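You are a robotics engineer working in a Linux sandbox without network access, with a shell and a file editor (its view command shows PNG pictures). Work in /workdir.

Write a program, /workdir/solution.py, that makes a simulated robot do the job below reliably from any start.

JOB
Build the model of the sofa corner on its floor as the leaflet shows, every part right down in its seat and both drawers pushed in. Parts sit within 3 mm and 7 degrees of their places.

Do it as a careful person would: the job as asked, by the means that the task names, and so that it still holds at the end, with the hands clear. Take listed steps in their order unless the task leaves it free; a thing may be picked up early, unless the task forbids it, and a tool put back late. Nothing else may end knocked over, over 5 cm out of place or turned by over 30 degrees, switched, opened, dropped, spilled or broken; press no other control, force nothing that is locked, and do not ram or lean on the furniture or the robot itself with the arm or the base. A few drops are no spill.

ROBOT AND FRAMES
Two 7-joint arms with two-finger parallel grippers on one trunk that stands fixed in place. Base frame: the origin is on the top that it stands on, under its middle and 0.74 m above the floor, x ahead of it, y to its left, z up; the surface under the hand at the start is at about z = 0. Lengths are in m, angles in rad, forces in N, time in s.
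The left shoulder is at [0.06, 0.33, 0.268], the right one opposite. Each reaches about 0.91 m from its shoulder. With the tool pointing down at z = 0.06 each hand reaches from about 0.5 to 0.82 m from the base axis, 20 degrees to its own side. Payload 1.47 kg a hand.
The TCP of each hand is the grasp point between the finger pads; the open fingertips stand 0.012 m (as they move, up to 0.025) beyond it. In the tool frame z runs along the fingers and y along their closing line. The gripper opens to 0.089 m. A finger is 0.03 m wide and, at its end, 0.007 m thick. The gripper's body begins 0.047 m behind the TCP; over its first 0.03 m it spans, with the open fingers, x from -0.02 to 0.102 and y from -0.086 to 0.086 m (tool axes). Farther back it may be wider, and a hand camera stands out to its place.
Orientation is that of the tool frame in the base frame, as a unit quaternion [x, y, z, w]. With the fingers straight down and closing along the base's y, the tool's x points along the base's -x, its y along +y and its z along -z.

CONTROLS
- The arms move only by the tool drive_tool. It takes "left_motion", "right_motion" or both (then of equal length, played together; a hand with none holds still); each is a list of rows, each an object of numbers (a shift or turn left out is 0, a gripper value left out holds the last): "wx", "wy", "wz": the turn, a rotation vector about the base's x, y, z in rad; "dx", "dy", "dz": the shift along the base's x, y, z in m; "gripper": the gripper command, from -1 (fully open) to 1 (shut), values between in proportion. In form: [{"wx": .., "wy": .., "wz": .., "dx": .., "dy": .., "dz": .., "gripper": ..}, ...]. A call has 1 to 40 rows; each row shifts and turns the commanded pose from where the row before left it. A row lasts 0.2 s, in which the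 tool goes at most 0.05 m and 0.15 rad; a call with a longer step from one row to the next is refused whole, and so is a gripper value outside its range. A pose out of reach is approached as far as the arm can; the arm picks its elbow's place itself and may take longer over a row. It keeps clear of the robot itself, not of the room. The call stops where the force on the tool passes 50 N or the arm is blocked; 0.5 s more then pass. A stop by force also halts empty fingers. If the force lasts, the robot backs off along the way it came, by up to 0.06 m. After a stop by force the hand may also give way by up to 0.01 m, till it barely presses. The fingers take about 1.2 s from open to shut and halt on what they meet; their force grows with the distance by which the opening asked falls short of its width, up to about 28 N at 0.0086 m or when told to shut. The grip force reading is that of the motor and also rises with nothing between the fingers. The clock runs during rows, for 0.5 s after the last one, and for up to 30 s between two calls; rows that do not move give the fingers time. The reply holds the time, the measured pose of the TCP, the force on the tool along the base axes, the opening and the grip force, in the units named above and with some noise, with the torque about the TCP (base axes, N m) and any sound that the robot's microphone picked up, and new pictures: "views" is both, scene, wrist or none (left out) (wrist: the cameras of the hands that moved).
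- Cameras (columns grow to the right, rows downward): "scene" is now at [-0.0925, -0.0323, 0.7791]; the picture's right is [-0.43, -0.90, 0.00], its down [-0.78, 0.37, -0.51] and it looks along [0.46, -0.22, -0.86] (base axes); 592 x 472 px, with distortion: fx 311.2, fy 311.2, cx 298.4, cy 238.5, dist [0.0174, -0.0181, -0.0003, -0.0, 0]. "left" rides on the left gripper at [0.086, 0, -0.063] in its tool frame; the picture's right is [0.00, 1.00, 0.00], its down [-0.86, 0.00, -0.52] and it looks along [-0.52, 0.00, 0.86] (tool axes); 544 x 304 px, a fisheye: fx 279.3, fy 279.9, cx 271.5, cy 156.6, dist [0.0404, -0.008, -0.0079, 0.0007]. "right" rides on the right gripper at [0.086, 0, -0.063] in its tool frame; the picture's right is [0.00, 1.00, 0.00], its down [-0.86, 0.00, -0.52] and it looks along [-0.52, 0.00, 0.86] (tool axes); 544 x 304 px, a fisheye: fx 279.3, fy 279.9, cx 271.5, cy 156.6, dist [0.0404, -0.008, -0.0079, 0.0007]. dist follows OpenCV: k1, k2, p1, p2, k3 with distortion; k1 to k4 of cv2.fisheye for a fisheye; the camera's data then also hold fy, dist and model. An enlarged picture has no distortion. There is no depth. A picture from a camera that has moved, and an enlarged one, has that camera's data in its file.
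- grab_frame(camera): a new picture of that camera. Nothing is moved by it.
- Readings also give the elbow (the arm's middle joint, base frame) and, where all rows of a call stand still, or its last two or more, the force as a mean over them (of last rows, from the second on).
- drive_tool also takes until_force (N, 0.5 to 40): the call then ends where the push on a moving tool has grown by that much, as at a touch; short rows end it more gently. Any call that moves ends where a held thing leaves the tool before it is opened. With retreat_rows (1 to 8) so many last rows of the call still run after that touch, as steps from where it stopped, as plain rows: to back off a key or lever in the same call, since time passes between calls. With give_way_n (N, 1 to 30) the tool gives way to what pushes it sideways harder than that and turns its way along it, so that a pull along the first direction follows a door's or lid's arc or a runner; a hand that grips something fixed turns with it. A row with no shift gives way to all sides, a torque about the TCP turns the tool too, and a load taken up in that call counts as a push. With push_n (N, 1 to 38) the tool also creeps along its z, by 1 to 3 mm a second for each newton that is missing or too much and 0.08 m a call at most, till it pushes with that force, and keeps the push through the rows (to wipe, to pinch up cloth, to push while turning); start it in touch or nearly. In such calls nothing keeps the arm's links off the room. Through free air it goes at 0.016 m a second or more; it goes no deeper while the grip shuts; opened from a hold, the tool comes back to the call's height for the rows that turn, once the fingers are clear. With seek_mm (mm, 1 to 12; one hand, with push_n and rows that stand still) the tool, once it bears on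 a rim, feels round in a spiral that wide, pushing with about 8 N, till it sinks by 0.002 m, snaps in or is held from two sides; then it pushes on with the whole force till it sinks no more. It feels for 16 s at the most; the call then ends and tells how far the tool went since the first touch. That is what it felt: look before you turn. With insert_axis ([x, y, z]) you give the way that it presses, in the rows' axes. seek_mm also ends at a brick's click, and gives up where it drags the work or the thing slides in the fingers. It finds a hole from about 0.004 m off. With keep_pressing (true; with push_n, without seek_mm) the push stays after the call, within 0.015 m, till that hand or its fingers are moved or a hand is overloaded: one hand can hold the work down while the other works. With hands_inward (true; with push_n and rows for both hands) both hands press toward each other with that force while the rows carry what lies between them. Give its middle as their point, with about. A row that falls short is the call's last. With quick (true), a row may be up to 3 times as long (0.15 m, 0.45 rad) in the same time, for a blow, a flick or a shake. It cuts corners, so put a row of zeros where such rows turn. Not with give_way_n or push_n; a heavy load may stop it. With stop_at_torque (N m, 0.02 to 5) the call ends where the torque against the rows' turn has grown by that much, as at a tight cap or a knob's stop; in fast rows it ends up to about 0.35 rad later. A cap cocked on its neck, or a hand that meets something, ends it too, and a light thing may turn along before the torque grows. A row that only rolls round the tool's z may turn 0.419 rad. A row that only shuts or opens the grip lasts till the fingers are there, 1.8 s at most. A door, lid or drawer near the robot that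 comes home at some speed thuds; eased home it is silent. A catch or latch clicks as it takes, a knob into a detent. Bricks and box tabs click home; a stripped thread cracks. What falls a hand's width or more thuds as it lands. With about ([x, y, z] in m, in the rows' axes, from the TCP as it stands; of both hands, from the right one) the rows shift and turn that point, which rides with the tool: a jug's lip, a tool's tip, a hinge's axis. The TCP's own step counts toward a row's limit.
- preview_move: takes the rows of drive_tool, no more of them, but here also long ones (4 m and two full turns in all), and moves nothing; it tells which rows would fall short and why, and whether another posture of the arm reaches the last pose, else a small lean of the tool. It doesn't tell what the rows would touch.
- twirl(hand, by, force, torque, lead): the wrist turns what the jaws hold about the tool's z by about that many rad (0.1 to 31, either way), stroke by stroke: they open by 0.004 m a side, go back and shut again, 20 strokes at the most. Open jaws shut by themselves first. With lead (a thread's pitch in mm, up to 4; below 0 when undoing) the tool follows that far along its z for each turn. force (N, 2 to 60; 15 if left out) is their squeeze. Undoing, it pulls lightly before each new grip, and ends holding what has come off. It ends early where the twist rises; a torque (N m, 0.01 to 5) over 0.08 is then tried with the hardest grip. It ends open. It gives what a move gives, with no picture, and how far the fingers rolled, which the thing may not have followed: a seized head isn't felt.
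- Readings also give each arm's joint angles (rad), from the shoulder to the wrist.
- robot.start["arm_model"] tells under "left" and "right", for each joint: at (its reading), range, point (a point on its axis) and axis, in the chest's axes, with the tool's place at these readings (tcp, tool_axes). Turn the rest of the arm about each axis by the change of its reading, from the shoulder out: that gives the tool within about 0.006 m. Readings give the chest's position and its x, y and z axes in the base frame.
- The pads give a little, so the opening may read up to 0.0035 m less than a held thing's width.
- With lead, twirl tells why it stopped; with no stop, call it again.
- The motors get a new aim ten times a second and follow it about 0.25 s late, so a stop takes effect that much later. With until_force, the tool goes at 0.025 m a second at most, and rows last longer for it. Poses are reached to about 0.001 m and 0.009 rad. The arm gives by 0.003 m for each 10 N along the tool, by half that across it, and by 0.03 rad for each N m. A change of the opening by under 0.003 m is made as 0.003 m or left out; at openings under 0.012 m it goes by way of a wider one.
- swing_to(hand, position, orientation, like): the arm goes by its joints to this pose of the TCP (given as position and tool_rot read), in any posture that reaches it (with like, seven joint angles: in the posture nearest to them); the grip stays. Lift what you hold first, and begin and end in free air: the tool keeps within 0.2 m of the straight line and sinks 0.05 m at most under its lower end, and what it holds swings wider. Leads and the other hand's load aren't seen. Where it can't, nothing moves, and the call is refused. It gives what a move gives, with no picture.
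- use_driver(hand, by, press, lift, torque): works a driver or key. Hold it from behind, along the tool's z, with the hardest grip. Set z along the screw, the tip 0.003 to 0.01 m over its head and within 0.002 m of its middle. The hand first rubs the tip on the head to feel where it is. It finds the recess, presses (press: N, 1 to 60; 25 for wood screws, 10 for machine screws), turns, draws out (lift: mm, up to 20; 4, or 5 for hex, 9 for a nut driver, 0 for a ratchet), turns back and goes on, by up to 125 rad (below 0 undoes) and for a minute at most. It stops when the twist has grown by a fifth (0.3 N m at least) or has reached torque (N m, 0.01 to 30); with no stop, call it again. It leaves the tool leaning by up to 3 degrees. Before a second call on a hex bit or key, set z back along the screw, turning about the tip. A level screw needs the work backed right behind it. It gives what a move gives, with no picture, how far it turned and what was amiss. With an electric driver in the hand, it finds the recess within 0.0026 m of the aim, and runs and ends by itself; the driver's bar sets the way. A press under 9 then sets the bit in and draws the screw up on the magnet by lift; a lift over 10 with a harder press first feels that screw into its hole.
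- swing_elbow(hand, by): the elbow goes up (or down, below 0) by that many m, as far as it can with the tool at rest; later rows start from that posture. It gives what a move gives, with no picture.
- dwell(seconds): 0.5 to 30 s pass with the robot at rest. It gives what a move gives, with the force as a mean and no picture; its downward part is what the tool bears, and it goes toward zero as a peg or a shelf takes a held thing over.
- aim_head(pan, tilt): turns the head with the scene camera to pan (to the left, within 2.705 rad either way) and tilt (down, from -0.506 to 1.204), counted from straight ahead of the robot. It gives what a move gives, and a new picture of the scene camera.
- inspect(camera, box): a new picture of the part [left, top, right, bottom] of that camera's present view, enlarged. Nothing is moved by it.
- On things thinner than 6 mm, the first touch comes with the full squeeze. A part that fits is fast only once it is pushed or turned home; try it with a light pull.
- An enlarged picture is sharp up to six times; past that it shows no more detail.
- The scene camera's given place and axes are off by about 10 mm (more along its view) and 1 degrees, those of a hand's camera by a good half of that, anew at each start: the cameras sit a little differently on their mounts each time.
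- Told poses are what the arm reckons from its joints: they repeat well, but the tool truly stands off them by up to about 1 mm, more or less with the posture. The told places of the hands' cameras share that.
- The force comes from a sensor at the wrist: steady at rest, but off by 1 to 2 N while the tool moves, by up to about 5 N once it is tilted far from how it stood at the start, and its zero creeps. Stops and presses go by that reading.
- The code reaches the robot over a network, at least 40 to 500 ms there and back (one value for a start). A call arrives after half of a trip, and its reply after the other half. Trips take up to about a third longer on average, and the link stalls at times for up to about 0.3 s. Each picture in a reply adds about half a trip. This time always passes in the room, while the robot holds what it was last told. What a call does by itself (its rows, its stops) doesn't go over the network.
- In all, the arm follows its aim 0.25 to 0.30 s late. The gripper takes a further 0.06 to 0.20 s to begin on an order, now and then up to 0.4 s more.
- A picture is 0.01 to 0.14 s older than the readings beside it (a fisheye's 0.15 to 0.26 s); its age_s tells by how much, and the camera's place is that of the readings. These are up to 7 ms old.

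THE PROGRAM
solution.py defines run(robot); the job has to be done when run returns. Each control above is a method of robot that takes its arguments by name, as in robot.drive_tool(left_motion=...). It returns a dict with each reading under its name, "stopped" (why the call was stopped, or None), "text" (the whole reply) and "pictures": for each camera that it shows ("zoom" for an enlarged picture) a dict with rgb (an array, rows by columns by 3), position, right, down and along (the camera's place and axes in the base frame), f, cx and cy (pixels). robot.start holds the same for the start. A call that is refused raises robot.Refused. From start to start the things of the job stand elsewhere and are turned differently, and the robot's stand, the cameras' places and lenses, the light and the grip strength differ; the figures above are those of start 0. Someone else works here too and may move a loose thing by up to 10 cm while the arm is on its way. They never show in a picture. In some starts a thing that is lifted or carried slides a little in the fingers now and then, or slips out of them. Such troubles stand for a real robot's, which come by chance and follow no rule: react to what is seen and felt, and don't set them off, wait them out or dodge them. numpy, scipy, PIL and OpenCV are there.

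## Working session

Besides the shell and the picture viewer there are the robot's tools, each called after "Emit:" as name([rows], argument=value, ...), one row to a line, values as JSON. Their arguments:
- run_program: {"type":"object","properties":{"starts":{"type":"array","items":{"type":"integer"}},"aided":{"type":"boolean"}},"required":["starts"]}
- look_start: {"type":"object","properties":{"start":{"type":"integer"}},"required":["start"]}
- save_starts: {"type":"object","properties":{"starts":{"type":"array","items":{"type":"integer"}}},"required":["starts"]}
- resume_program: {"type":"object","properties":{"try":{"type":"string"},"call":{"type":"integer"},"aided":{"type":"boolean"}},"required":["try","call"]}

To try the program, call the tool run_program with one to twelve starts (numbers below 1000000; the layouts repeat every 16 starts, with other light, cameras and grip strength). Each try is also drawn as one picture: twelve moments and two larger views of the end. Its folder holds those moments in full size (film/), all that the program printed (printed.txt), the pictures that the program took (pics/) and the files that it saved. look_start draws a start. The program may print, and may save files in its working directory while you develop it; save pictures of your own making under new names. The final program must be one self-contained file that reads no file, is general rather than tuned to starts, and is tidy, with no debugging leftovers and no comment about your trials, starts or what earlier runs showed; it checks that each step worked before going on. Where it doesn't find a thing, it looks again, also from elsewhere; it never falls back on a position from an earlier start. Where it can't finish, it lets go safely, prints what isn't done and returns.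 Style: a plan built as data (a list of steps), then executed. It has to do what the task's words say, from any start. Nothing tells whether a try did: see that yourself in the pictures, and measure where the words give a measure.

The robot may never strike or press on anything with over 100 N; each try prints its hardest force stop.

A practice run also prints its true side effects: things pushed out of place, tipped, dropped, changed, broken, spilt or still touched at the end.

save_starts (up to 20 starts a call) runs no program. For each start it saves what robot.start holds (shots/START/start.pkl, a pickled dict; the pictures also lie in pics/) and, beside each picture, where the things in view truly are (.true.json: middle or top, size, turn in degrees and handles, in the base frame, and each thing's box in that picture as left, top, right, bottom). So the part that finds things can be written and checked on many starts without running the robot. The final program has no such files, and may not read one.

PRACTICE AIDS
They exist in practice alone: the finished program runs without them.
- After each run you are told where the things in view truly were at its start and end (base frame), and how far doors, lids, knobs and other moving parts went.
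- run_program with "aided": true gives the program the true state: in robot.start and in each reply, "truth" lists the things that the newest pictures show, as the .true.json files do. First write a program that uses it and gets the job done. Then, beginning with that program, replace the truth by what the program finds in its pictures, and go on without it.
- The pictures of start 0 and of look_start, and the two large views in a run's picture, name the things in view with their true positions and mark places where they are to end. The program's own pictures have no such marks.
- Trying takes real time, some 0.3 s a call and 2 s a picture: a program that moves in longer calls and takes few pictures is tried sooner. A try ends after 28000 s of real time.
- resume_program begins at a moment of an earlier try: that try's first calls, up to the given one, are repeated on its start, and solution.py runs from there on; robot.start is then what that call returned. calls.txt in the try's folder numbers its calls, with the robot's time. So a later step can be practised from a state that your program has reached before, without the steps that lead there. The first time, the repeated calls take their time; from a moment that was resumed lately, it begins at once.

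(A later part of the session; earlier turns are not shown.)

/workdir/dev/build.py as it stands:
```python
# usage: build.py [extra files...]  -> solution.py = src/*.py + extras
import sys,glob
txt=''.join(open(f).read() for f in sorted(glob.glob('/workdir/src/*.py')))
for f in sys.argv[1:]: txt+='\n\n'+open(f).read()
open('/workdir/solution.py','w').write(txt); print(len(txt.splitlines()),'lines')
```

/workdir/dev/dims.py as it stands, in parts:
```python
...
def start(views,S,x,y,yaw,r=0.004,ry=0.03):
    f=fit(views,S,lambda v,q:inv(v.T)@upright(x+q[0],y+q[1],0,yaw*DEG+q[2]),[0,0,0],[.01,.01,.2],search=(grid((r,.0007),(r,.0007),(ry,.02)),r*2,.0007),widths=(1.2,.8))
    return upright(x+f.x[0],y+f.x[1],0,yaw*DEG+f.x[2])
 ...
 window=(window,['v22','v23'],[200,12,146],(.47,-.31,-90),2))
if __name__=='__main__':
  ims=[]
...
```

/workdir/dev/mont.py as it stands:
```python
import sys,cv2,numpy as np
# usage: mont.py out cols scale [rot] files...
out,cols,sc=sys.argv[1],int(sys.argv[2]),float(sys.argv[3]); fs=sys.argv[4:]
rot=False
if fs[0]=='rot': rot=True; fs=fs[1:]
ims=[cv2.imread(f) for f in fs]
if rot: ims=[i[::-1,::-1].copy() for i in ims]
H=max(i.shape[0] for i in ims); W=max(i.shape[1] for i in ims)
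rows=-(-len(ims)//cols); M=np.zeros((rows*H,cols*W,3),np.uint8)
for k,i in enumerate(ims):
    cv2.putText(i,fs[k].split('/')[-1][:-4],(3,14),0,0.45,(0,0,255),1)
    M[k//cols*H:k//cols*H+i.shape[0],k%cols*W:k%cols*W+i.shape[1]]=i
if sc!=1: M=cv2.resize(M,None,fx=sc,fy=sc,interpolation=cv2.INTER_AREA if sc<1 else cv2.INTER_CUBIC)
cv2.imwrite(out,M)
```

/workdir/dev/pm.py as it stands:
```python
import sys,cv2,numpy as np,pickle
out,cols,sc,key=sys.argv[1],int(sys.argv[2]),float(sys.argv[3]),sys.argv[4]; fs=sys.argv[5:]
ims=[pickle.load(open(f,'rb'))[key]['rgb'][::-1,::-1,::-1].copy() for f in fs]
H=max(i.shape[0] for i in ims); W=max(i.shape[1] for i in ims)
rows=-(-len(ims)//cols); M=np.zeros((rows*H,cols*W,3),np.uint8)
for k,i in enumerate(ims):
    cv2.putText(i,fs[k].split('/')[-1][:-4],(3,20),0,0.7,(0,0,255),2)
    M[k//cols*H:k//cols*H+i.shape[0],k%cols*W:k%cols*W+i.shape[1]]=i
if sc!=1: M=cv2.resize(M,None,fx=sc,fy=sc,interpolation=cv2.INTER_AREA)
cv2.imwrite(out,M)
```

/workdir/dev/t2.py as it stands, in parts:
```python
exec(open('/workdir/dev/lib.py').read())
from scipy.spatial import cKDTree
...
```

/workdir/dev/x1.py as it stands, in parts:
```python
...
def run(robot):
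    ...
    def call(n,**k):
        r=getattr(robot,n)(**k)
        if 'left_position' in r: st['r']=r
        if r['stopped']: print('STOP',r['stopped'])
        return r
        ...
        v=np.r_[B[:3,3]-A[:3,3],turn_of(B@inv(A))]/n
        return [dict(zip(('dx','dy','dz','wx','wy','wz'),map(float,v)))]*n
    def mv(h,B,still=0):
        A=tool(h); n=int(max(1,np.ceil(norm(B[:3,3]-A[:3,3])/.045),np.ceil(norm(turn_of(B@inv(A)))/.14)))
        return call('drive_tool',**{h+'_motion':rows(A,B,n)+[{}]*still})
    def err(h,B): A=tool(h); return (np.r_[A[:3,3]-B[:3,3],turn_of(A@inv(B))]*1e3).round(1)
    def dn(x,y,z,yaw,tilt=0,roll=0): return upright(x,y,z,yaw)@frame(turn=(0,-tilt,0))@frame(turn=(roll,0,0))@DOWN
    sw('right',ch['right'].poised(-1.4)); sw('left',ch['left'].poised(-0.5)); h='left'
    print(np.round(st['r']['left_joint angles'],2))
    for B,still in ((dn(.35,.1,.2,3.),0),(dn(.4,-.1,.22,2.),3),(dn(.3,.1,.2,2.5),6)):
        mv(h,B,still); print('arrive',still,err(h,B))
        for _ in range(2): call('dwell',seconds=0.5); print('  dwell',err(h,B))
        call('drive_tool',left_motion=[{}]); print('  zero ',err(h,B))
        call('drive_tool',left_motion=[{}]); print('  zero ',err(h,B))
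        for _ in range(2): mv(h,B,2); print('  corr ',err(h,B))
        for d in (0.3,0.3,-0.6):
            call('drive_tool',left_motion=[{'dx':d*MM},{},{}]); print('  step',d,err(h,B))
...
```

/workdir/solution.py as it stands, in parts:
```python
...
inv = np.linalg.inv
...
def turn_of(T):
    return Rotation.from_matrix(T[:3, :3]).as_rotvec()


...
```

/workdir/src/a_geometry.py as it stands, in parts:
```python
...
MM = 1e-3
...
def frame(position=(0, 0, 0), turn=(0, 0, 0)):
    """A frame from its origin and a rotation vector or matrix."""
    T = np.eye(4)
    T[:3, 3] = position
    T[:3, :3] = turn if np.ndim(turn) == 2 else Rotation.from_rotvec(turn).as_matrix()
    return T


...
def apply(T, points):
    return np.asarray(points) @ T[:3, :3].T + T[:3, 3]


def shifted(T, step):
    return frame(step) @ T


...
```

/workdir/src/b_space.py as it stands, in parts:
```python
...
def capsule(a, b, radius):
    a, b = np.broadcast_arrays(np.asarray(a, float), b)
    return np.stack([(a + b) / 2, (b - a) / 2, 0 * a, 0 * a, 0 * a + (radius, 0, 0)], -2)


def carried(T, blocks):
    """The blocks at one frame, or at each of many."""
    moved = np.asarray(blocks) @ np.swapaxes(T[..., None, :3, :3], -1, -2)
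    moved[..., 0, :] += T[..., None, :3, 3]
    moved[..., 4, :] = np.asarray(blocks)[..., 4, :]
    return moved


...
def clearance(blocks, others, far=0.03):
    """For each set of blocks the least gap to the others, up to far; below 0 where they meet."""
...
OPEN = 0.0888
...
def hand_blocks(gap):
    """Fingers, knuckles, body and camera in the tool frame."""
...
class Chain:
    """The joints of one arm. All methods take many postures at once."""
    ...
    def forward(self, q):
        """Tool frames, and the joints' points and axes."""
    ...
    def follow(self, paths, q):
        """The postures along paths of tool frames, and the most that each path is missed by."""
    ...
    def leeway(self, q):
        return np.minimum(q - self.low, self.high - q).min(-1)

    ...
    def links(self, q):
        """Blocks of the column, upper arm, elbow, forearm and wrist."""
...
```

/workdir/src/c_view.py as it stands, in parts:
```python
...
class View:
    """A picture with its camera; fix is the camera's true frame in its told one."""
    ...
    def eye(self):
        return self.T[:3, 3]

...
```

```bash
cd /workdir && cat > dev/t9.py <<'E'
exec(open('/workdir/dev/lib.py').read())
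import re,collections
model,chest,log=pickle.load(open('runs/010_start4/prev.pkl','rb'))
ch={h:Chain(model[h],chest) for h in model}
MAST=np.array([capsule((0,0,0),(-0.05,0,0.8),0.04)])
cnt=collections.Counter(); out=[]
for h,q,qo,A,rw,t in log:
    m=re.search(r'\(row (\d+): ([^;]*)',t); n=int(m[1]) if m else None; why=m[2] if m else 'ok'
    cnt[re.sub(r'\d(, \d)*','N',why)]+=1
    P=[];T=A.copy()
    for r in rw:
        T=T.copy(); T[:3,3]+=[r['dx'],r['dy'],r['dz']]; T[:3,:3]=Rotation.from_rotvec([r['wx'],r['wy'],r['wz']]).as_matrix()@T[:3,:3]; P.append(T)
    P=np.array(P); Q,w=ch[h].follow(P[None],np.array(q)); Q=Q[0]
    out.append((h,Q,P,n,why,qo))
print(cnt)
pickle.dump(out,open('dev/prev_out.pkl','wb'))
def parts(h,Q,P,qo):
    o='left' if h=='right' else 'right'
    L=ch[h].links(Q); H=carried(P,hand_blocks(OPEN)); Lo=ch[o].links(np.array(qo))[0]
    mine=np.concatenate([L[:,4:],H],1)
    g={}
    for k in range(mine.shape[1]):
        g['own',k]=np.array([clearance(mine[i,k][None],L[i,:3],0.2) for i in range(len(Q))])
        g['other',k]=clearance(mine[:,k:k+1],Lo,0.2); g['mast',k]=clearance(mine[:,k:k+1],MAST,0.2)
    return g
if __name__=='__main__':
  rowsout=[]
  for h,Q,P,n,why,qo in out:
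    i=n-1 if n else 39
    g=parts(h,Q[i:i+1],P[i:i+1],qo); k=min(g,key=lambda k:g[k][0])
    rowsout.append((why[:34],k,round(g[k][0]*1e3),round(float(ch[h].leeway(Q[i])),2)))
  for why in sorted({r[0] for r in rowsout}):
    print(why); d=collections.defaultdict(list)
    for r in rowsout:
        if r[0]==why: d[r[1]].append(r[2] if 'joint' not in why else r[3])
    for k in sorted(d): print('   ',k,sorted(d[k]))
E
python dev/t9.py
```

```text
Counter({"the arm would meet the robot's body": 170, 'joint N at its end (N is at the shoulder)': 79, 'the arm would meet the other arm': 31, 'ok': 8})
joint 2, 4 at its end (1 is at the
    ('own', 0) [-0.18, -0.17, -0.17, -0.17, -0.16, -0.16, -0.16, -0.16, -0.16, -0.16, -0.16, -0.15, -0.15, -0.15, -0.15, -0.15, -0.15, -0.15, -0.15, -0.15, -0.15, -0.15, -0.15, -0.14, -0.14, -0.14, -0.14, -0.14, -0.14, -0.14, -0.14, -0.14, -0.14, -0.14, -0.14, -0.13, -0.13, -0.13, -0.13, -0.13, -0.12, -0.12, -0.12, -0.12, -0.11, -0.11]
joint 2, 4, 7 at its end (1 is at 
    ('own', 0) [-0.16, -0.15]
joint 4 at its end (1 is at the sh
    ('own', 0) [-0.16, -0.16, -0.15, -0.15, -0.15, -0.15, -0.14, -0.14, -0.14, -0.14, -0.14, -0.13, -0.13, -0.13, -0.12, -0.12]
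    ('own', 1) [-0.13, -0.13, -0.1, -0.08]
    ('own', 9) [-0.02]
joint 4, 7 at its end (1 is at the
    ('own', 0) [-0.19, -0.15, -0.11, -0.1, -0.1, -0.09, -0.06, -0.05, -0.04]
    ('own', 1) [-0.07]
ok
    ('mast', 0) [-95, -62, -55, -4]
    ('mast', 10) [-22]
    ('mast', 11) [-44]
    ('mast', 12) [-38]
    ('own', 11) [-7]
the arm would meet the other arm
    ('other', 1) [-12]
    ('other', 2) [-11, -3, 4, 14, 15, 25, 27, 34, 41]
    ('other', 9) [-15, -8, -3, -1, 4, 6, 24]
    ('other', 10) [-19, 13, 13, 16, 18, 24, 38]
    ('other', 11) [-19, -15, -12]
    ('other', 12) [-8, -7, 21]
    ('own', 0) [33]
the arm would meet the robot's bod
    ('mast', 0) [-95, -91, -83, -67, -66, -23, -3]
    ('mast', 1) [-52]
    ('mast', 2) [-85, -85, -85, -76, -74, -68, -56, -54]
    ('mast', 5) [1]
    ('mast', 6) [-12, -8, 7]
    ('mast', 8) [-14]
    ('mast', 9) [-48, -43, -36, -33, -25, -12, -11]
    ('mast', 10) [-64]
    ('mast', 11) [-40, -36, -25]
    ('mast', 12) [-42, -39, -39, -34, -33, -21, -14]
    ('other', 9) [-13, -13, -12, -9, -8, -5, -4, -3, -2, 11]
    ('other', 11) [-12]
    ('other', 12) [-23, -15, -8, -7, 4, 7]
    ('own', 0) [-110, -100, -97, -74, -65, -56, -53, -44, -39, -38, -37, -36, -36, -36, -35, -33, -33, -33, -33, -32, -32, -31, -31, -31, -31, -31, -30, -30, -29, -29, -29, -29, -28, -28, -27, -27, -27, -27, -26, -25, -25, -23, -22, -22, -21, -21, -20, -19, -18, -18, -17, -13, -12, -11, -10, -8, -8, -7, -7, -4, -2, -2, 4, 6, 14, 50]
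    ('own', 1) [-66, -40, -39, -34, -25, -20]
    ('own', 3) [-10, -1, 5, 7, 8, 12]
    ('own', 5) [13]
    ('own', 6) [-4, -3, 1, 2, 4, 10, 11]
    ('own', 8) [-3, 10]
    ('own', 9) [-28, -26, -24, -13, -10, -7, -5, 3, 5, 9]
    ('own', 11) [-10, -7, -7, -6, 1]
    ('own', 12) [-25, -20, -17, -15, -15, -13, -7, -5, -5, -5, 11]
```

```bash
cd /workdir && ls runs/010_start4/film; python -c "
import cv2;print(cv2.imread('runs/010_start4/film.png').shape)"; rm -f pics/m.png; python dev/mont.py pics/m.png 2 0.9 $(ls runs/010_start4/film/*.png | sed -n '3p;12p') runs/004_start4/pics/001_scene.png runs/006_start7/pics/021_scene.png
```

```text
00_0s.png
01_18s.png
02_38s.png
03_53s.png
04_72s.png
05_88s.png
06_106s.png
07_126s.png
08_147s.png
09_166s.png
10_201s.png
11_232s.png
(1000, 1280, 3)
```

View /workdir/pics/m.png

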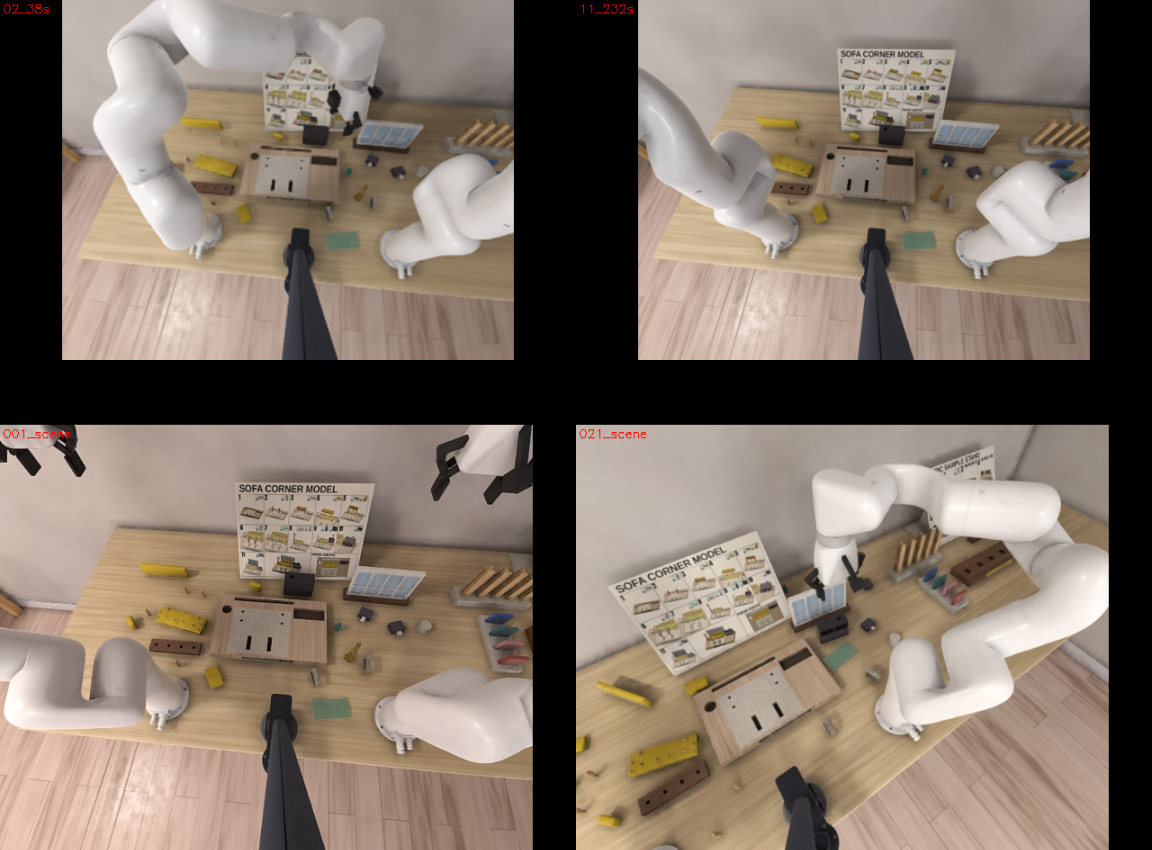

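```bash
cd /workdir && cat > dev/t10.py <<'E'
exec(open('/workdir/dev/t9.py').read().split("if __name__")[0])
for k,(h,Q,P,n,why,qo) in enumerate(out):
    if abs(P[-1][1,3])<0.11 and k%2==0:
        i=n-1 if n else 39; pts=ch[h].forward(Q[i])[1][0]
        cam=apply(P[i],[0.086,0,-0.063])
        print(h[0],n,why[-8:],'tcp',(P[i][:3,3]*1e3).round(),'cam',(cam*1e3).round(),'wrist',(pts[4]*1e3).round())
s=pickle.load(open('shots/4/start.pkl','rb'))
j=json.load(open('runs/004_start4/pics/001_scene.json')); j['rgb']=cv2.imread('runs/004_start4/pics/001_scene.png'); v=View(j); print(v.eye)
for px in [(303,300),(325,302),(291,335),(331,337),(294,380),(290,470),(360,470),(300,345),(324,345)]:
    d=v.T[:3,:3]@np.r_[(np.array(px)-v.centre)/v.focal,1]; print(px,[(v.eye+d*(z-v.eye[2])/d[2])[:2].round(3) for z in(0,0.1,0.3,0.5)])
E
python dev/t10.py
```

```text
Counter({"the arm would meet the robot's body": 170, 'joint N at its end (N is at the shoulder)': 79, 'the arm would meet the other arm': 31, 'ok': 8})
l 20 t's body tcp [112.  -9.  23.] cam [ 30. -35.  86.] wrist [101.  66. 270.]
l 38 t's body tcp [ 67. -57.  82.] cam [-10. -30. 151.] wrist [ 36. -95. 336.]
l 30 t's body tcp [83. 11. 70.] cam [118. -67. 133.] wrist [ 73.  87. 316.]
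l 30 t's body tcp [59. 15. 71.] cam [147.   5. 130.] wrist [ 36. 134. 299.]
l 31 t's body tcp [74. 28. 21.] cam [145.  75.  84.] wrist [ 68. 105. 268.]
l 31 t's body tcp [62.  3. 91.] cam [139.  35. 158.] wrist [ 46. 113. 325.]
l None ok tcp [ 55.  53. 112.] cam [-30.  66. 175.] wrist [ 44. 127. 359.]
l None ok tcp [60. 56. 69.] cam [  6.  27. 156.] wrist [106. 106. 318.]
l 33 t's body tcp [66. 52. 77.] cam [ 84. -32. 140.] wrist [ 50. 127. 324.]
l None ok tcp [ 54. -83.  90.] cam [ 104. -168.  130.] wrist [ 69. -72. 347.]
l 33 t's body tcp [101. -22.  44.] cam [ 81.  61. 107.] wrist [ 93.  53. 291.]
l 32 t's body tcp [100.  38. 111.] cam [ 56. 123. 160.] wrist [  9. 117. 340.]
r 36 t's body tcp [45. 95. 56.] cam [-25. 144. 119.] wrist [ 51.  19. 303.]
r 34 t's body tcp [88. 43. 41.] cam [ 4. 93. 81.] wrist [ 59.   5. 295.]
r 35 t's body tcp [51. 36. 45.] cam [114.  94. 108.] wrist [ 53. -40. 292.]
r 26 t's body tcp [93. 30. 49.] cam [113. 133.  65.] wrist [ 59.  93. 297.]
r 34 t's body tcp [ 55.  66. 104.] cam [103.  -5. 167.] wrist [ 55.  -9. 351.]
r 35 t's body tcp [65. 56. 73.] cam [133.   8. 140.] wrist [ 76. -73. 297.]
r 30 t's body tcp [ 69.   4. 106.] cam [ 32.  81. 169.] wrist [ 54. -71. 352.]
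r 35 t's body tcp [41.  1. 77.] cam [-39.  46. 130.] wrist [ 38. -28. 333.]
r None ok tcp [14. 74. 55.] cam [ 29. 159. 118.] wrist [ 30.  -1. 302.]
r 26 t's body tcp [104. -46. 107.] cam [144.  33. 166.] wrist [ -2.  57. 318.]
r None ok tcp [ 49. -31.  89.] cam [124. -73. 153.] wrist [  36. -105.  336.]
r 32 t's body tcp [84. 64. 90.] cam [ 52. -31. 126.] wrist [ 40. -61. 312.]
[-0.09  0.01  0.77]
(303, 300) [array([0.1 , 0.02]), array([0.07, 0.01]), array([0.02, 0.01]), array([-0.03,  0.01])]
(325, 302) [array([ 0.1 , -0.04]), array([ 0.07, -0.04]), array([ 0.02, -0.02]), array([-0.03, -0.01])]
(291, 335) [array([0.  , 0.04]), array([-0.01,  0.03]), array([-0.03,  0.03]), array([-0.06,  0.02])]
(331, 337) [array([ 0.01, -0.07]), array([-0.  , -0.06]), array([-0.03, -0.04]), array([-0.06, -0.02])]
(294, 380) [array([-0.1 ,  0.02]), array([-0.1 ,  0.02]), array([-0.1 ,  0.01]), array([-0.09,  0.01])]
(290, 470) [array([-0.27,  0.01]), array([-0.25,  0.01]), array([-0.2 ,  0.01]), array([-0.15,  0.01])]
(360, 470) [array([-0.25, -0.14]), array([-0.23, -0.12]), array([-0.19, -0.08]), array([-0.15, -0.05])]
(300, 345) [array([-0.02,  0.01]), array([-0.03,  0.01]), array([-0.05,  0.01]), array([-0.07,  0.01])]
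(324, 345) [array([-0.01, -0.05]), array([-0.02, -0.04]), array([-0.04, -0.03]), array([-0.06, -0.01])]
```

```bash
cd /workdir && python - <<'E'
s=open('dev/x1.py').read()
head=s[:s.index("    print(np.round(st['r']['left_joint angles'],2))")]
open('dev/x2.py','w').write(head+'''
    B=dn(.35,.1,.2,2.2); mv(h,B,2)
    for key,d,n in (('dx',.25*MM,14),('dx',-.25*MM,10),('dy',.25*MM,12),('dz',.25*MM,10),('wz',.002,14),('wx',.002,14),('wx',-.002,10),('wy',.002,12)):
        o=[]
        for i in range(n):
            call('drive_tool',left_motion=[{key:d}]); o.append(err(h,B))
        o=np.array(o); print(key,d)
        for k in (range(3) if key[0]=='d' else range(3,6)): print('   ',' '.join('%5.1f'%v for v in o[:,k]))
    print(st['r']['left_tool_rot'],st['r']['left_position'])
''')
E
python dev/build.py dev/x2.py
```

```text
538 lines
```

Emit:
run_program(starts=[4], aided=true)

```text
start 4: the program ran to its end; ended at 100 s after 99 calls; force stops 0; side effects: none; picture: runs/011_start4/film.png
truly, at the start (base frame, m): model sofa leg middle [0.425, 0.297, 0.02], turned 161.0 degrees; model sofa leg middle [0.332, 0.465, 0.02], turned -76.0 degrees; model sofa leg middle [0.435, 0.361, 0.02], turned -34.0 degrees; model sofa leg middle [0.161, 0.322, 0.02], turned -122.0 degrees; model sofa base middle [0.318, 0.351, 0.012], turned -103.0 degrees; model seat pad middle [0.206, 0.516, 0.007], turned 77.0 degrees; model armrest middle [0.29, 0.507, 0.016], turned 122.0 degrees; model seat pad middle [0.133, 0.204, 0.007], turned -151.0 degrees; model armrest middle [0.473, 0.117, 0.016], turned 160.0 degrees; model sofa back middle [0.508, 0.452, 0.025], turned 88.0 degrees; model table trestle middle [0.153, -0.095, 0.025], turned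 -75.0 degrees; model table trestle middle [0.208, -0.25, 0.025], turned -94.0 degrees; model table top middle [0.069, -0.144, 0.005], turned 99.0 degrees; model lamp stand middle [0.234, -0.205, 0.056], turned -166.0 degrees; model lampshade middle [0.361, -0.447, 0.014], turned -4.0 degrees; model sideboard middle [0.477, -0.032, 0.039], turned 89.0 degrees
truly, at the end (base frame, m): model sofa leg middle [0.425, 0.297, 0.02], turned 161.0 degrees; model sofa leg middle [0.332, 0.465, 0.02], turned -76.0 degrees; model sofa leg middle [0.435, 0.361, 0.02], turned -34.0 degrees; model sofa leg middle [0.161, 0.322, 0.02], turned -122.0 degrees; model sofa base middle [0.318, 0.351, 0.012], turned -103.0 degrees; model seat pad middle [0.206, 0.516, 0.007], turned 77.0 degrees; model armrest middle [0.29, 0.507, 0.016], turned 122.0 degrees; model seat pad middle [0.133, 0.204, 0.007], turned -151.0 degrees; model armrest middle [0.473, 0.117, 0.016], turned 160.0 degrees; model sofa back middle [0.508, 0.452, 0.025], turned 88.0 degrees; model table trestle middle [0.153, -0.095, 0.025], turned -75.0 degrees; model table trestle middle [0.208, -0.25, 0.025], turned -94.0 degrees; model table top middle [0.069, -0.144, 0.005], turned 99.0 degrees; model lamp stand middle [0.234, -0.205, 0.056], turned -166.0 degrees; model lampshade middle [0.361, -0.447, 0.014], turned -4.0 degrees; model sideboard middle [0.477, -0.032, 0.039], turned 89.0 degrees
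dx 0.00025
      0.0   0.0   0.0   0.0   0.9   0.8   0.8   0.8   0.8   2.1   2.0   2.0   2.0   2.0
     -0.1  -0.1  -0.1  -0.1  -0.1  -0.1  -0.1  -0.1  -0.1   0.2   0.2   0.2   0.2   0.2
      0.2   0.2   0.2   0.2   0.3   0.3   0.3   0.3   0.3   0.4   0.3   0.3   0.3   0.3
dx -0.00025
      2.0   2.0   2.0   2.0   2.0   0.8   0.9   0.9   0.9   0.9
      0.2   0.2   0.2   0.2   0.2  -0.1   0.0   0.0   0.0   0.0
      0.3   0.3   0.3   0.3   0.3   0.2   0.2   0.2   0.2   0.2
dy 0.00025
      0.9   0.9   0.9   0.9   0.9   0.9   0.9   0.8   0.8   0.8   0.8   0.8
      0.0   0.0   1.0   0.9   0.9   0.9   0.9   2.2   2.1   2.1   2.1   2.1
      0.2   0.2   0.0   0.1   0.1   0.1   0.1   0.0   0.1   0.1   0.1   0.0
dz 0.00025
      0.8   0.8   0.8   0.5   0.5   0.5   0.5   0.5   0.7   0.7
      2.1   2.1   2.1   3.1   3.0   3.0   3.0   3.0   2.9   2.9
      0.1   0.0   0.0   1.2   1.2   1.2   1.2   1.2   2.2   2.1
wz 0.002
     -3.5  -3.5  -3.5  -3.5  -3.5  -3.5  -3.5  -3.5  -3.5  -3.5  -3.5  -3.5  -3.5  -3.5
      6.3   6.3   6.3   6.3   6.3   6.3   6.3   6.3   6.3   6.3   6.3   6.3   6.3   6.3
      3.6   3.6   3.6   3.6  12.5  12.5  12.5  12.5  12.5  19.7  19.7  19.7  19.7  28.6
wx 0.002
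     -3.5   4.5   3.6   3.6   3.6   3.6  12.6  12.6  12.6  12.6  12.6  22.4  22.4  22.4
      6.3   4.4   7.1   7.1   7.1   7.1   7.1   7.1   7.1   7.1   7.1   8.8   8.8   8.8
     28.6  28.6  28.6  28.6  28.6  28.6  28.6  28.6  28.6  28.6  28.6  28.6  28.6  28.6
wx -0.002
     22.4  22.4  22.4  22.4  12.6  12.6  12.6  12.6  12.6   3.6
      8.8   8.8   8.8   8.8   7.1   7.1   7.1   7.1   7.1   7.1
     28.6  28.6  28.6  28.6  28.6  28.6  28.6  28.6  28.6  28.6
wy 0.002
      3.6   3.6   3.6   2.8   3.7   3.7   3.7   3.7   2.8   2.8   2.8   2.8
      7.1   7.1   7.1  14.3  16.1  16.1  16.1  16.1  23.2  23.2  23.2  23.2
     28.6  28.6  28.6  28.6  28.6  28.6  28.6  28.6  28.6  28.6  28.6  28.6
[0.898, -0.441, -0.011, 0.004] [0.3508, 0.1028, 0.2018]
```

```bash
cd /workdir && python - <<'E'
s=open('dev/x1.py').read()
head=s[:s.index("    print(np.round(st['r']['left_joint angles'],2))")]
open('dev/x2.py','w').write(head+'''
    B=dn(.35,.1,.2,2.2); mv(h,B,2)
    for key,big,d,n in (('dx',6*MM,.2*MM,16),('dy',6*MM,.2*MM,16),('wz',.05,.002,14),('wx',.05,.002,12)):
        o=[]
        for i in range(n):
            call('drive_tool',left_motion=[{key:big},{},{key:d-big},{}]); o.append(err(h,B))
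        o=np.array(o); print(key,d)
        for k in (range(3) if key[0]=='d' else range(3,6)): print('   ',' '.join('%5.1f'%v for v in o[:,k]))
    o=[]
    for i in range(10):
        T=shifted(B,(i*.2*MM,0,0))@frame(turn=(0,0,-.002*i))
        call('swing_to',hand=h,position=T[:3,3].tolist(),orientation=Rotation.from_matrix(T[:3,:3]).as_quat().tolist(),like=list(st['r']['left_joint angles'])); o.append(err(h,B))
    o=np.array(o); print('swing')
    for k in range(6): print('   ',' '.join('%5.1f'%v for v in o[:,k]))
    o=[]
    for i in range(14):
        call('drive_tool',left_motion=[{'dx':.2*MM,'wz':.002},{}],give_way_n=20); o.append(err(h,B))
    o=np.array(o); print('give')
    for k in range(6): print('   ',' '.join('%5.1f'%v for v in o[:,k]))
''')
E
python dev/build.py dev/x2.py
```

```text
548 lines
```

Emit:
run_program(starts=[4], aided=true)

```text
start 4: the program ran to its end; ended at 125 s after 85 calls; force stops 0; side effects: none; picture: runs/012_start4/film.png
truly, at the start (base frame, m): model sofa leg middle [0.425, 0.297, 0.02], turned 161.0 degrees; model sofa leg middle [0.332, 0.465, 0.02], turned -76.0 degrees; model sofa leg middle [0.435, 0.361, 0.02], turned -34.0 degrees; model sofa leg middle [0.161, 0.322, 0.02], turned -122.0 degrees; model sofa base middle [0.318, 0.351, 0.012], turned -103.0 degrees; model seat pad middle [0.206, 0.516, 0.007], turned 77.0 degrees; model armrest middle [0.29, 0.507, 0.016], turned 122.0 degrees; model seat pad middle [0.133, 0.204, 0.007], turned -151.0 degrees; model armrest middle [0.473, 0.117, 0.016], turned 160.0 degrees; model sofa back middle [0.508, 0.452, 0.025], turned 88.0 degrees; model table trestle middle [0.153, -0.095, 0.025], turned -75.0 degrees; model table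 trestle middle [0.208, -0.25, 0.025], turned -94.0 degrees; model table top middle [0.069, -0.144, 0.005], turned 99.0 degrees; model lamp stand middle [0.234, -0.205, 0.056], turned -166.0 degrees; model lampshade middle [0.361, -0.447, 0.014], turned -4.0 degrees; model sideboard middle [0.477, -0.032, 0.039], turned 89.0 degrees
truly, at the end (base frame, m): model sofa leg middle [0.425, 0.297, 0.02], turned 161.0 degrees; model sofa leg middle [0.332, 0.465, 0.02], turned -76.0 degrees; model sofa leg middle [0.435, 0.361, 0.02], turned -34.0 degrees; model sofa leg middle [0.161, 0.322, 0.02], turned -122.0 degrees; model sofa base middle [0.318, 0.351, 0.012], turned -103.0 degrees; model seat pad middle [0.206, 0.516, 0.007], turned 77.0 degrees; model armrest middle [0.29, 0.507, 0.016], turned 122.0 degrees; model seat pad middle [0.133, 0.204, 0.007], turned -151.0 degrees; model armrest middle [0.473, 0.117, 0.016], turned 160.0 degrees; model sofa back middle [0.508, 0.452, 0.025], turned 88.0 degrees; model table trestle middle [0.153, -0.095, 0.025], turned -75.0 degrees; model table trestle middle [0.208, -0.25, 0.025], turned -94.0 degrees; model table top middle [0.069, -0.144, 0.005], turned 99.0 degrees; model lamp stand middle [0.234, -0.205, 0.056], turned -166.0 degrees; model lampshade middle [0.361, -0.447, 0.014], turned -4.0 degrees; model sideboard middle [0.477, -0.032, 0.039], turned 89.0 degrees
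dx 0.0002
     -0.1  -0.1   0.2   0.5   0.9   1.0   1.0   1.2   1.3   1.6   2.0   1.8   2.1   2.1   2.2   3.1
      0.6   0.7   0.6   0.0  -0.4  -0.1   0.0  -0.1   0.0   0.2   0.3   0.7   0.1  -0.1   0.3  -0.4
     -1.0  -0.6  -0.9  -0.7  -1.1  -0.5  -0.9  -1.1  -1.2  -0.6  -0.9  -1.0  -0.5  -0.9  -0.8  -0.9
dy 0.0002
      2.9   2.4   2.9   2.7   2.5   2.9   3.1   3.1   2.7   2.9   2.5   2.6   2.7   3.2   2.7   2.6
     -0.1   0.4   1.0   0.6   1.3   1.2   1.6   1.3   1.9   2.3   2.4   2.6   2.3   2.4   3.2   3.4
     -1.3  -0.6  -0.7  -0.9  -1.0  -0.5  -0.9  -0.9  -0.9  -0.7  -0.7  -0.7  -0.6  -0.6  -1.0  -1.0
wz 0.002
      0.9   0.9   0.9   0.9   0.9   0.9  -3.6  -3.6  -3.6  -3.6  -3.6  -3.6  -2.7  -2.7
      1.8   1.8   1.8   1.8   1.8   1.8   1.8   1.8   1.8   1.8   1.8   1.8   3.6   3.6
      3.6   3.6   3.6  10.7  12.5   9.8  12.5  12.5  18.8  19.7  19.7  25.9  21.5  27.7
wx 0.002
     -3.6  -1.8   2.7   2.7   6.3   5.3   9.9  14.3  14.3  16.1  18.8  21.5
      1.8  -3.6  -3.6  -3.6  -0.9  -2.7   1.7   1.7   1.7   0.8   1.7   2.5
     27.7  25.9  28.6  28.6  25.9  25.9  27.7  27.7  27.7  25.9  25.9  23.2
swing
      0.4   0.5   0.5   0.5   0.5   0.5   1.4   1.3   1.3   1.4
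      0.1   0.2   0.2   0.2   0.2   0.2   0.4   0.4   0.4   0.4
      0.2   0.4   0.4   0.4   0.4   0.3   0.1   0.1   0.1   0.1
     -0.9  -1.8  -1.8  -1.8  -1.8  -1.8  -1.8  -1.8  -1.8  -1.8
     -1.8   0.9   0.9   0.9   0.9   0.9   0.9   0.9   0.9   0.9
      0.9   3.6   3.6   3.6   3.6  10.7  10.7  10.7  10.7  19.7
give
      1.3   2.4   2.3   2.4   2.4   2.4   2.8   2.8   4.0   3.9   3.9   3.9   3.9   5.1
      0.4   0.5   0.5   0.5   0.5   0.5   0.1   0.2   0.4   0.4   0.4   0.4   0.4   0.2
      0.1   0.3   0.2   0.2   0.2   0.2   0.2   0.2   0.1   0.1   0.1   0.1   0.1   0.0
     -0.9  -1.8  -0.9  -0.9  -0.9  -0.9  -0.9  -0.9  -0.9  -0.9  -0.9  -0.9  -0.9  -0.9
     -1.8   0.9  -1.8  -1.8  -1.8  -1.8  -1.8  -1.8  -1.8  -1.8  -1.8  -1.8  -1.8  -1.8
     19.7  19.7  19.7  28.6  28.6  28.6  28.6  28.6  37.5  37.5  37.5  37.5  37.5  45.6
```

```bash
cd /workdir
python - <<'E'
exec(open('/workdir/dev/lib.py').read())
np.set_printoptions(precision=4)
for n in range(0,16,3):
    s=pickle.load(open(f'shots/{n}/start.pkl','rb'))
    for h in('left','right'):
        T=frame(s[h+'_position'],Rotation.from_quat(s[h+'_tool_rot']).as_matrix()); v=View(s['pictures'][h]); M=inv(T)@v.told
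        print(n,h,M[:3,3],turn_of(M),v.focal,v.centre,v.dist)
    v=View(s['pictures']['scene']); print('   ',v.eye,v.focal,v.centre,v.dist,v.lens,s['head pan, tilt'])
E
sed -n 1,3p dev/t3.py | cut -c1-300; cat dev/t3b.py | head -30 | cut -c1-260; python - <<'E'
import pickle,numpy as np
np.set_printoptions(precision=2,suppress=True,linewidth=170)
print(pickle.load(open('/workdir/dev/floorfit3.pkl','rb')))
E
grep -n "def floor" -A8 dev/t*.py | cut -c1-260
```

```text
0 left [ 0.0866 -0.0002 -0.0631] [-0.4255 -0.4261  1.5289] [279.3 279.9] [271.5 156.6] [ 0.0404 -0.008  -0.0079  0.0007]
0 right [ 0.0859  0.0004 -0.063 ] [-0.427  -0.4255  1.5281] [279.3 279.9] [271.5 156.6] [ 0.0404 -0.008  -0.0079  0.0007]
    [-0.0925 -0.0323  0.7791] [311.2 311.2] [298.4 238.5] [ 0.0174 -0.0181 -0.0003 -0.      0.    ] radial [-0.445, 1.038]
3 left [ 0.0867 -0.0004 -0.0629] [-0.4261 -0.4258  1.5281] [279.3 279.9] [271.5 156.6] [ 0.0404 -0.008  -0.0079  0.0007]
3 right [ 0.0864  0.0008 -0.0631] [-0.4258 -0.4258  1.5293] [279.3 279.9] [271.5 156.6] [ 0.0404 -0.008  -0.0079  0.0007]
    [-0.0885 -0.0085  0.7765] [273.5 273.4] [298.4 238.5] [ 0.0174 -0.0181 -0.0003 -0.      0.    ] radial [-0.119, 1.075]
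6 left [ 0.0857  0.0009 -0.0629] [-0.4247 -0.4263  1.5292] [279.3 279.9] [271.5 156.6] [ 0.0404 -0.008  -0.0079  0.0007]
6 right [ 0.0856 -0.0006 -0.0632] [-0.4248 -0.427   1.5283] [279.3 279.9] [271.5 156.6] [ 0.0404 -0.008  -0.0079  0.0007]
    [-0.0929 -0.0354  0.7796] [261.5 261.5] [298.4 238.5] [ 0.0174 -0.0181 -0.0003 -0.      0.    ] radial [-0.485, 1.028]
9 left [ 0.0866 -0.0005 -0.063 ] [-0.4243 -0.4261  1.5304] [279.3 279.9] [271.5 156.6] [ 0.0404 -0.008  -0.0079  0.0007]
9 right [ 0.0864  0.0001 -0.0629] [-0.4248 -0.4262  1.5291] [279.3 279.9] [271.5 156.6] [ 0.0404 -0.008  -0.0079  0.0007]
    [-0.0911 -0.0238  0.7773] [254.4 254.3] [298.4 238.5] [ 0.0174 -0.0181 -0.0003 -0.      0.    ] radial [-0.332, 1.065]
12 left [ 0.0858  0.0003 -0.063 ] [-0.4255 -0.4259  1.5268] [279.3 279.9] [271.5 156.6] [ 0.0404 -0.008  -0.0079  0.0007]
12 right [ 0.0864 -0.0006 -0.0632] [-0.4265 -0.4255  1.527 ] [279.3 279.9] [271.5 156.6] [ 0.0404 -0.008  -0.0079  0.0007]
    [-0.0888 -0.0021  0.7751] [288.9 288.8] [298.4 238.5] [ 0.0174 -0.0181 -0.0003 -0.      0.    ] radial [-0.028, 1.087]
15 left [ 0.0867 -0.0006 -0.0632] [-0.4265 -0.4257  1.529 ] [279.3 279.9] [271.5 156.6] [ 0.0404 -0.008  -0.0079  0.0007]
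15 right [ 0.0863  0.0006 -0.0629] [-0.4265 -0.4264  1.5296] [279.3 279.9] [271.5 156.6] [ 0.0404 -0.008  -0.0079  0.0007]
    [-0.0965 -0.0189  0.7717] [317.1 317.1] [298.4 238.5] [ 0.0174 -0.0181 -0.0003 -0.      0.    ] radial [-0.288, 1.145]
exec(open('/workdir/dev/t2.py').read().split("p0=np")[0])
src=open('/workdir/dev/t2.py').read(); exec(src[src.index("def measure"):src.index("if __name__")])
FING=Shape([box((-19,19),(s*42,s*62)[::s],(-40,15)) for s in(-1,1)]+[box((-25,25),(s*40,s*90)[::s],(-60,-25)) for s in (-1,1)])
exec(open('/workdir/dev/t2.py').read().split("p0=np")[0])
src=open('/workdir/dev/t2.py').read(); exec(src[src.index("def measure"):src.index("if __name__")])
FING=Shape([box((-19,19),(s*42,s*62)[::s],(-40,15)) for s in(-1,1)]+[box((-25,25),(s*40,s*90)[::s],(-60,-25)) for s in (-1,1)])
D.update({'b'+f.split('/')[-1][1:3]:pickle.load(open(f,'rb')) for f in sorted(glob.glob('runs/008_start4/v*.pkl'))})
keys=[k for k in D if k[0]=='b']+['v01','v02','v03','v04','v36','v37','v38','v39']
vs={k:View(D[k]['zoom'],cover=[(FING,tool(D[k]))]) for k in keys}
x=np.array([30,66,17,4.4,32,-94,12.6,48.6,66,200.6,12.6,152,26,100.6,40.6,-120,22,16.3,5.66,1.53,0.77,-5,2.48,0.11,0.29,0.38,1.42,1.92,5.51,0.5,0.13,6.79,-2.59])
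F0=upright(0.3387,0.086,0,-np.pi/2)
def L(k,x):
    c=x[21:27] if D[k]['hand']=='right' else x[27:33]
    return inv(vs[k].told@twist(c*MM))@F0@upright(x[18]*MM,x[19]*MM,0,x[20]*MM)
loc={k:L(k,x) for k in keys}
for it in range(4):
    S=floor(x[:18])
    for k in keys:
        g=fit([vs[k]],S,lambda v,y: loc[k]@twist(y),np.zeros(6),[.003,.003,.003,.01,.01,.01],widths=(1.5,1.2,.8,.6,.5,.4) if it==0 else (.5,.4,.3)); loc[k]=loc[k]@twist(g.x)
    meas={k:measure(vs[k],S,loc[k],0.35) for k in keys}
    def res(p,loc=loc):
        S=floor(np.r_[30,p]); return np.concatenate([dist(vs[k],S,loc[k],meas[k][0])*meas[k][1] for k in keys]+[(p-x[1:18])*1.0])
    r=least_squares(res,x[1:18],loss='soft_l1',f_scale=0.3,jac=lambda x:np.stack([(res(x+0.02*d)-res(x-0.02*d))/0.04 for d in np.eye(len(x))],1),max_nfev=4); x[1:18]=r.x
    P=np.array(rectangle(0,-30,30,150,150))*MM
    def res2(y): return np.concatenate([(apply(L(k,np.r_[x[:18],y[:15]])@np.diag([y[15]]*2+[1,1]),P)-apply(loc[k],P)).ravel()*1e3 for k in keys])
    r2=least_squares(res2,np.r_[x[18:],1]); x[18:]=r2.x[:15]
    print(x[:18],x[18:21],x[21:27],x[27:],np.median(np.abs(r.fun)),r2.x[15],r2.fun.std())
for k in keys[:0]:
    E=inv(L(k,x))@loc[k]; print(k,D[k]['hand'],apply(E,[0,-0.03,0.03])*1e3-[0,-30,30],turn_of(E)*1e3)
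pickle.dump(x,open('dev/floorfit3.pkl','wb'))
[  30.     66.13   17.02    4.47   32.03  -94.02   12.66   48.59   65.99  200.94   12.75  151.96   25.97  100.86   40.74 -119.87   21.92   16.27    5.62    1.58    0.8
   -5.23    2.57   -0.26    0.44    1.29    2.02    1.98    5.56    0.02    0.1     6.57   -3.54]
dev/t2.py:7:def floor(p):
dev/t2.py-8-    h,a,b,r,tx,ty,tw,td,wy,ww,wd,sx,sy,sw,sd,lx,ly,lr=p
dev/t2.py-9-    return Shape([box((-152,213),(-143,81.5),(0,h))],[circle(i*a,j*b,h,r,16) for i in(-1,1) for j in(-1,1)]+[rectangle(i*tx,ty,h,tw,td) for i in(-1,1)]+[rectangle(0,wy,h,ww,wd),rectangle(sx,sy,h,sw,sd),circle(lx,ly,h,lr)],outlined=False)
dev/t2.py-10-p0=np.array([25,67,17.3,4.5,32.5,-95.7,13,49,67,201,13,154.5,26.8,101,41,-122,21.5,16.5])
dev/t2.py-11-keys=['v01','v02','v03','v04','v36','v37','v38','v39']
dev/t2.py-12-vs={k:View(D[k]['zoom'],cover=[(FING,tool(D[k]))]) for k in keys}
dev/t2.py-13-F0=upright(0.3387,0.086,0,-np.pi/2); S=floor(p0); meas={}
dev/t2.py-14-loc={}
dev/t2.py-15-for k,v in vs.items():
```

```bash
cd /workdir && rm -f pics/m.png && python dev/pm.py pics/m.png 3 0.8 zoom runs/008_start4/v0[1-3]*_floor.pkl $(ls runs/008_start4/w*_fing.pkl | head -3); ls runs/008_start4/*.pkl | tr '\n' ' '
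```

```text
runs/008_start4/v17_floor.pkl runs/008_start4/v18_floor.pkl runs/008_start4/v19_floor.pkl runs/008_start4/v20_floor.pkl runs/008_start4/v21_floor.pkl runs/008_start4/v22_floor.pkl runs/008_start4/v23_floor.pkl runs/008_start4/v24_floor.pkl runs/008_start4/v25_floor.pkl runs/008_start4/v26_floor.pkl runs/008_start4/v27_floor.pkl runs/008_start4/v28_floor.pkl runs/008_start4/w01_fing.pkl runs/008_start4/w02_fing.pkl runs/008_start4/w03_fing.pkl runs/008_start4/w04_fing.pkl runs/008_start4/w05_fing.pkl runs/008_start4/w06_fing.pkl runs/008_start4/w07_fing.pkl runs/008_start4/w08_fing.pkl runs/008_start4/w09_fing.pkl runs/008_start4/w10_fing.pkl runs/008_start4/w11_fing.pkl runs/008_start4/w12_fing.pkl runs/008_start4/w13_fing.pkl runs/008_start4/w14_fing.pkl runs/008_start4/w15_fing.pkl runs/008_start4/w16_fing.pkl runs/008_start4/w29_grip.pkl runs/008_start4/w30_grip.pkl runs/008_start4/w31_grip.pkl runs/008_start4/w32_grip.pkl Traceback (most recent call last):
  File "/workdir/dev/pm.py", line 3, in <module>
    ims=[pickle.load(open(f,'rb'))[key]['rgb'][::-1,::-1,::-1].copy() for f in fs]
                     ~~~~^^^^^^^^
FileNotFoundError: [Errno 2] No such file or directory: 'runs/008_start4/v0[1-3]*_floor.pkl'
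```

View /workdir/pics/m.png

```text
The path /workdir/pics/m.png does not exist. Please provide a valid path.
```

```bash
cd /workdir && python - <<'E'
exec(open('/workdir/dev/lib.py').read())
np.set_printoptions(precision=4)
for f in sorted(glob.glob('runs/007_start4/v*.pkl'))[::4]:
    d=pickle.load(open(f,'rb')); T=frame(d['p'],Rotation.from_quat(d['q']).as_matrix()); M=inv(T)@View(d['full']).told; Z=inv(T)@View(d['zoom']).told
    print(d['hand'],M[:3,3],turn_of(M),Z[:3,3],{k:d['zoom'][k] for k in('f','cx','cy')})
s=pickle.load(open('shots/4/start.pkl','rb'))
for h in('left','right'):
    T=frame(s[h+'_position'],Rotation.from_quat(s[h+'_tool_rot']).as_matrix()); v=View(s['pictures'][h]); M=inv(T)@v.told; print(h,M[:3,3],turn_of(M))
E
rm -f pics/m.png && python dev/pm.py pics/m.png 3 0.7 zoom runs/008_start4/v1[79]_floor.pkl runs/008_start4/v24_floor.pkl runs/008_start4/w0[147]_fing.pkl
```

```text
right [ 0.0861  0.     -0.0632] [-0.4284 -0.4255  1.5279] [ 0.0861  0.     -0.0632] {'f': 348.4, 'cx': 274.7, 'cy': 269.4}
right [ 0.0863 -0.0002 -0.0632] [-0.4245 -0.4278  1.5285] [ 0.0864 -0.0002 -0.0633] {'f': 1385.8, 'cx': 269.3, 'cy': 264.5}
right [ 0.0868 -0.0002 -0.0632] [-0.4251 -0.4271  1.5281] [ 0.0869 -0.0002 -0.0631] {'f': 790.8, 'cx': 275.0, 'cy': 371.8}
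right [ 0.0857  0.     -0.0628] [-0.4271 -0.4285  1.5295] [ 0.0857  0.     -0.0628] {'f': 1385.8, 'cx': 274.3, 'cy': 274.6}
right [ 0.0857 -0.0003 -0.0628] [-0.4272 -0.4267  1.5281] [ 0.0857 -0.0003 -0.0628] {'f': 1385.8, 'cx': 279.3, 'cy': 274.6}
right [ 0.0864  0.0004 -0.063 ] [-0.4271 -0.4238  1.5301] [ 0.0864  0.0004 -0.063 ] {'f': 568.0, 'cx': 276.7, 'cy': 270.9}
left [ 0.0867 -0.0003 -0.0633] [-0.4269 -0.4245  1.5279] [ 0.0867 -0.0003 -0.0633] {'f': 1385.8, 'cx': 279.3, 'cy': 269.6}
left [ 0.0859 -0.0004 -0.0629] [-0.4247 -0.4238  1.5291] [ 0.0859 -0.0004 -0.0629] {'f': 1385.8, 'cx': 274.3, 'cy': 269.6}
left [ 0.0865  0.0006 -0.0631] [-0.4265 -0.4261  1.528 ] [ 0.0865  0.0006 -0.0631] {'f': 506.5, 'cx': 272.9, 'cy': 271.0}
left [ 0.0867 -0.0005 -0.0625] [-0.4272 -0.4241  1.5294] [ 0.0867 -0.0004 -0.0626] {'f': 348.4, 'cx': 274.7, 'cy': 269.4}
left [ 0.0867 -0.     -0.0634] [-0.4282 -0.4262  1.528 ]
right [ 0.0857  0.     -0.0628] [-0.4281 -0.4273  1.5274]
```

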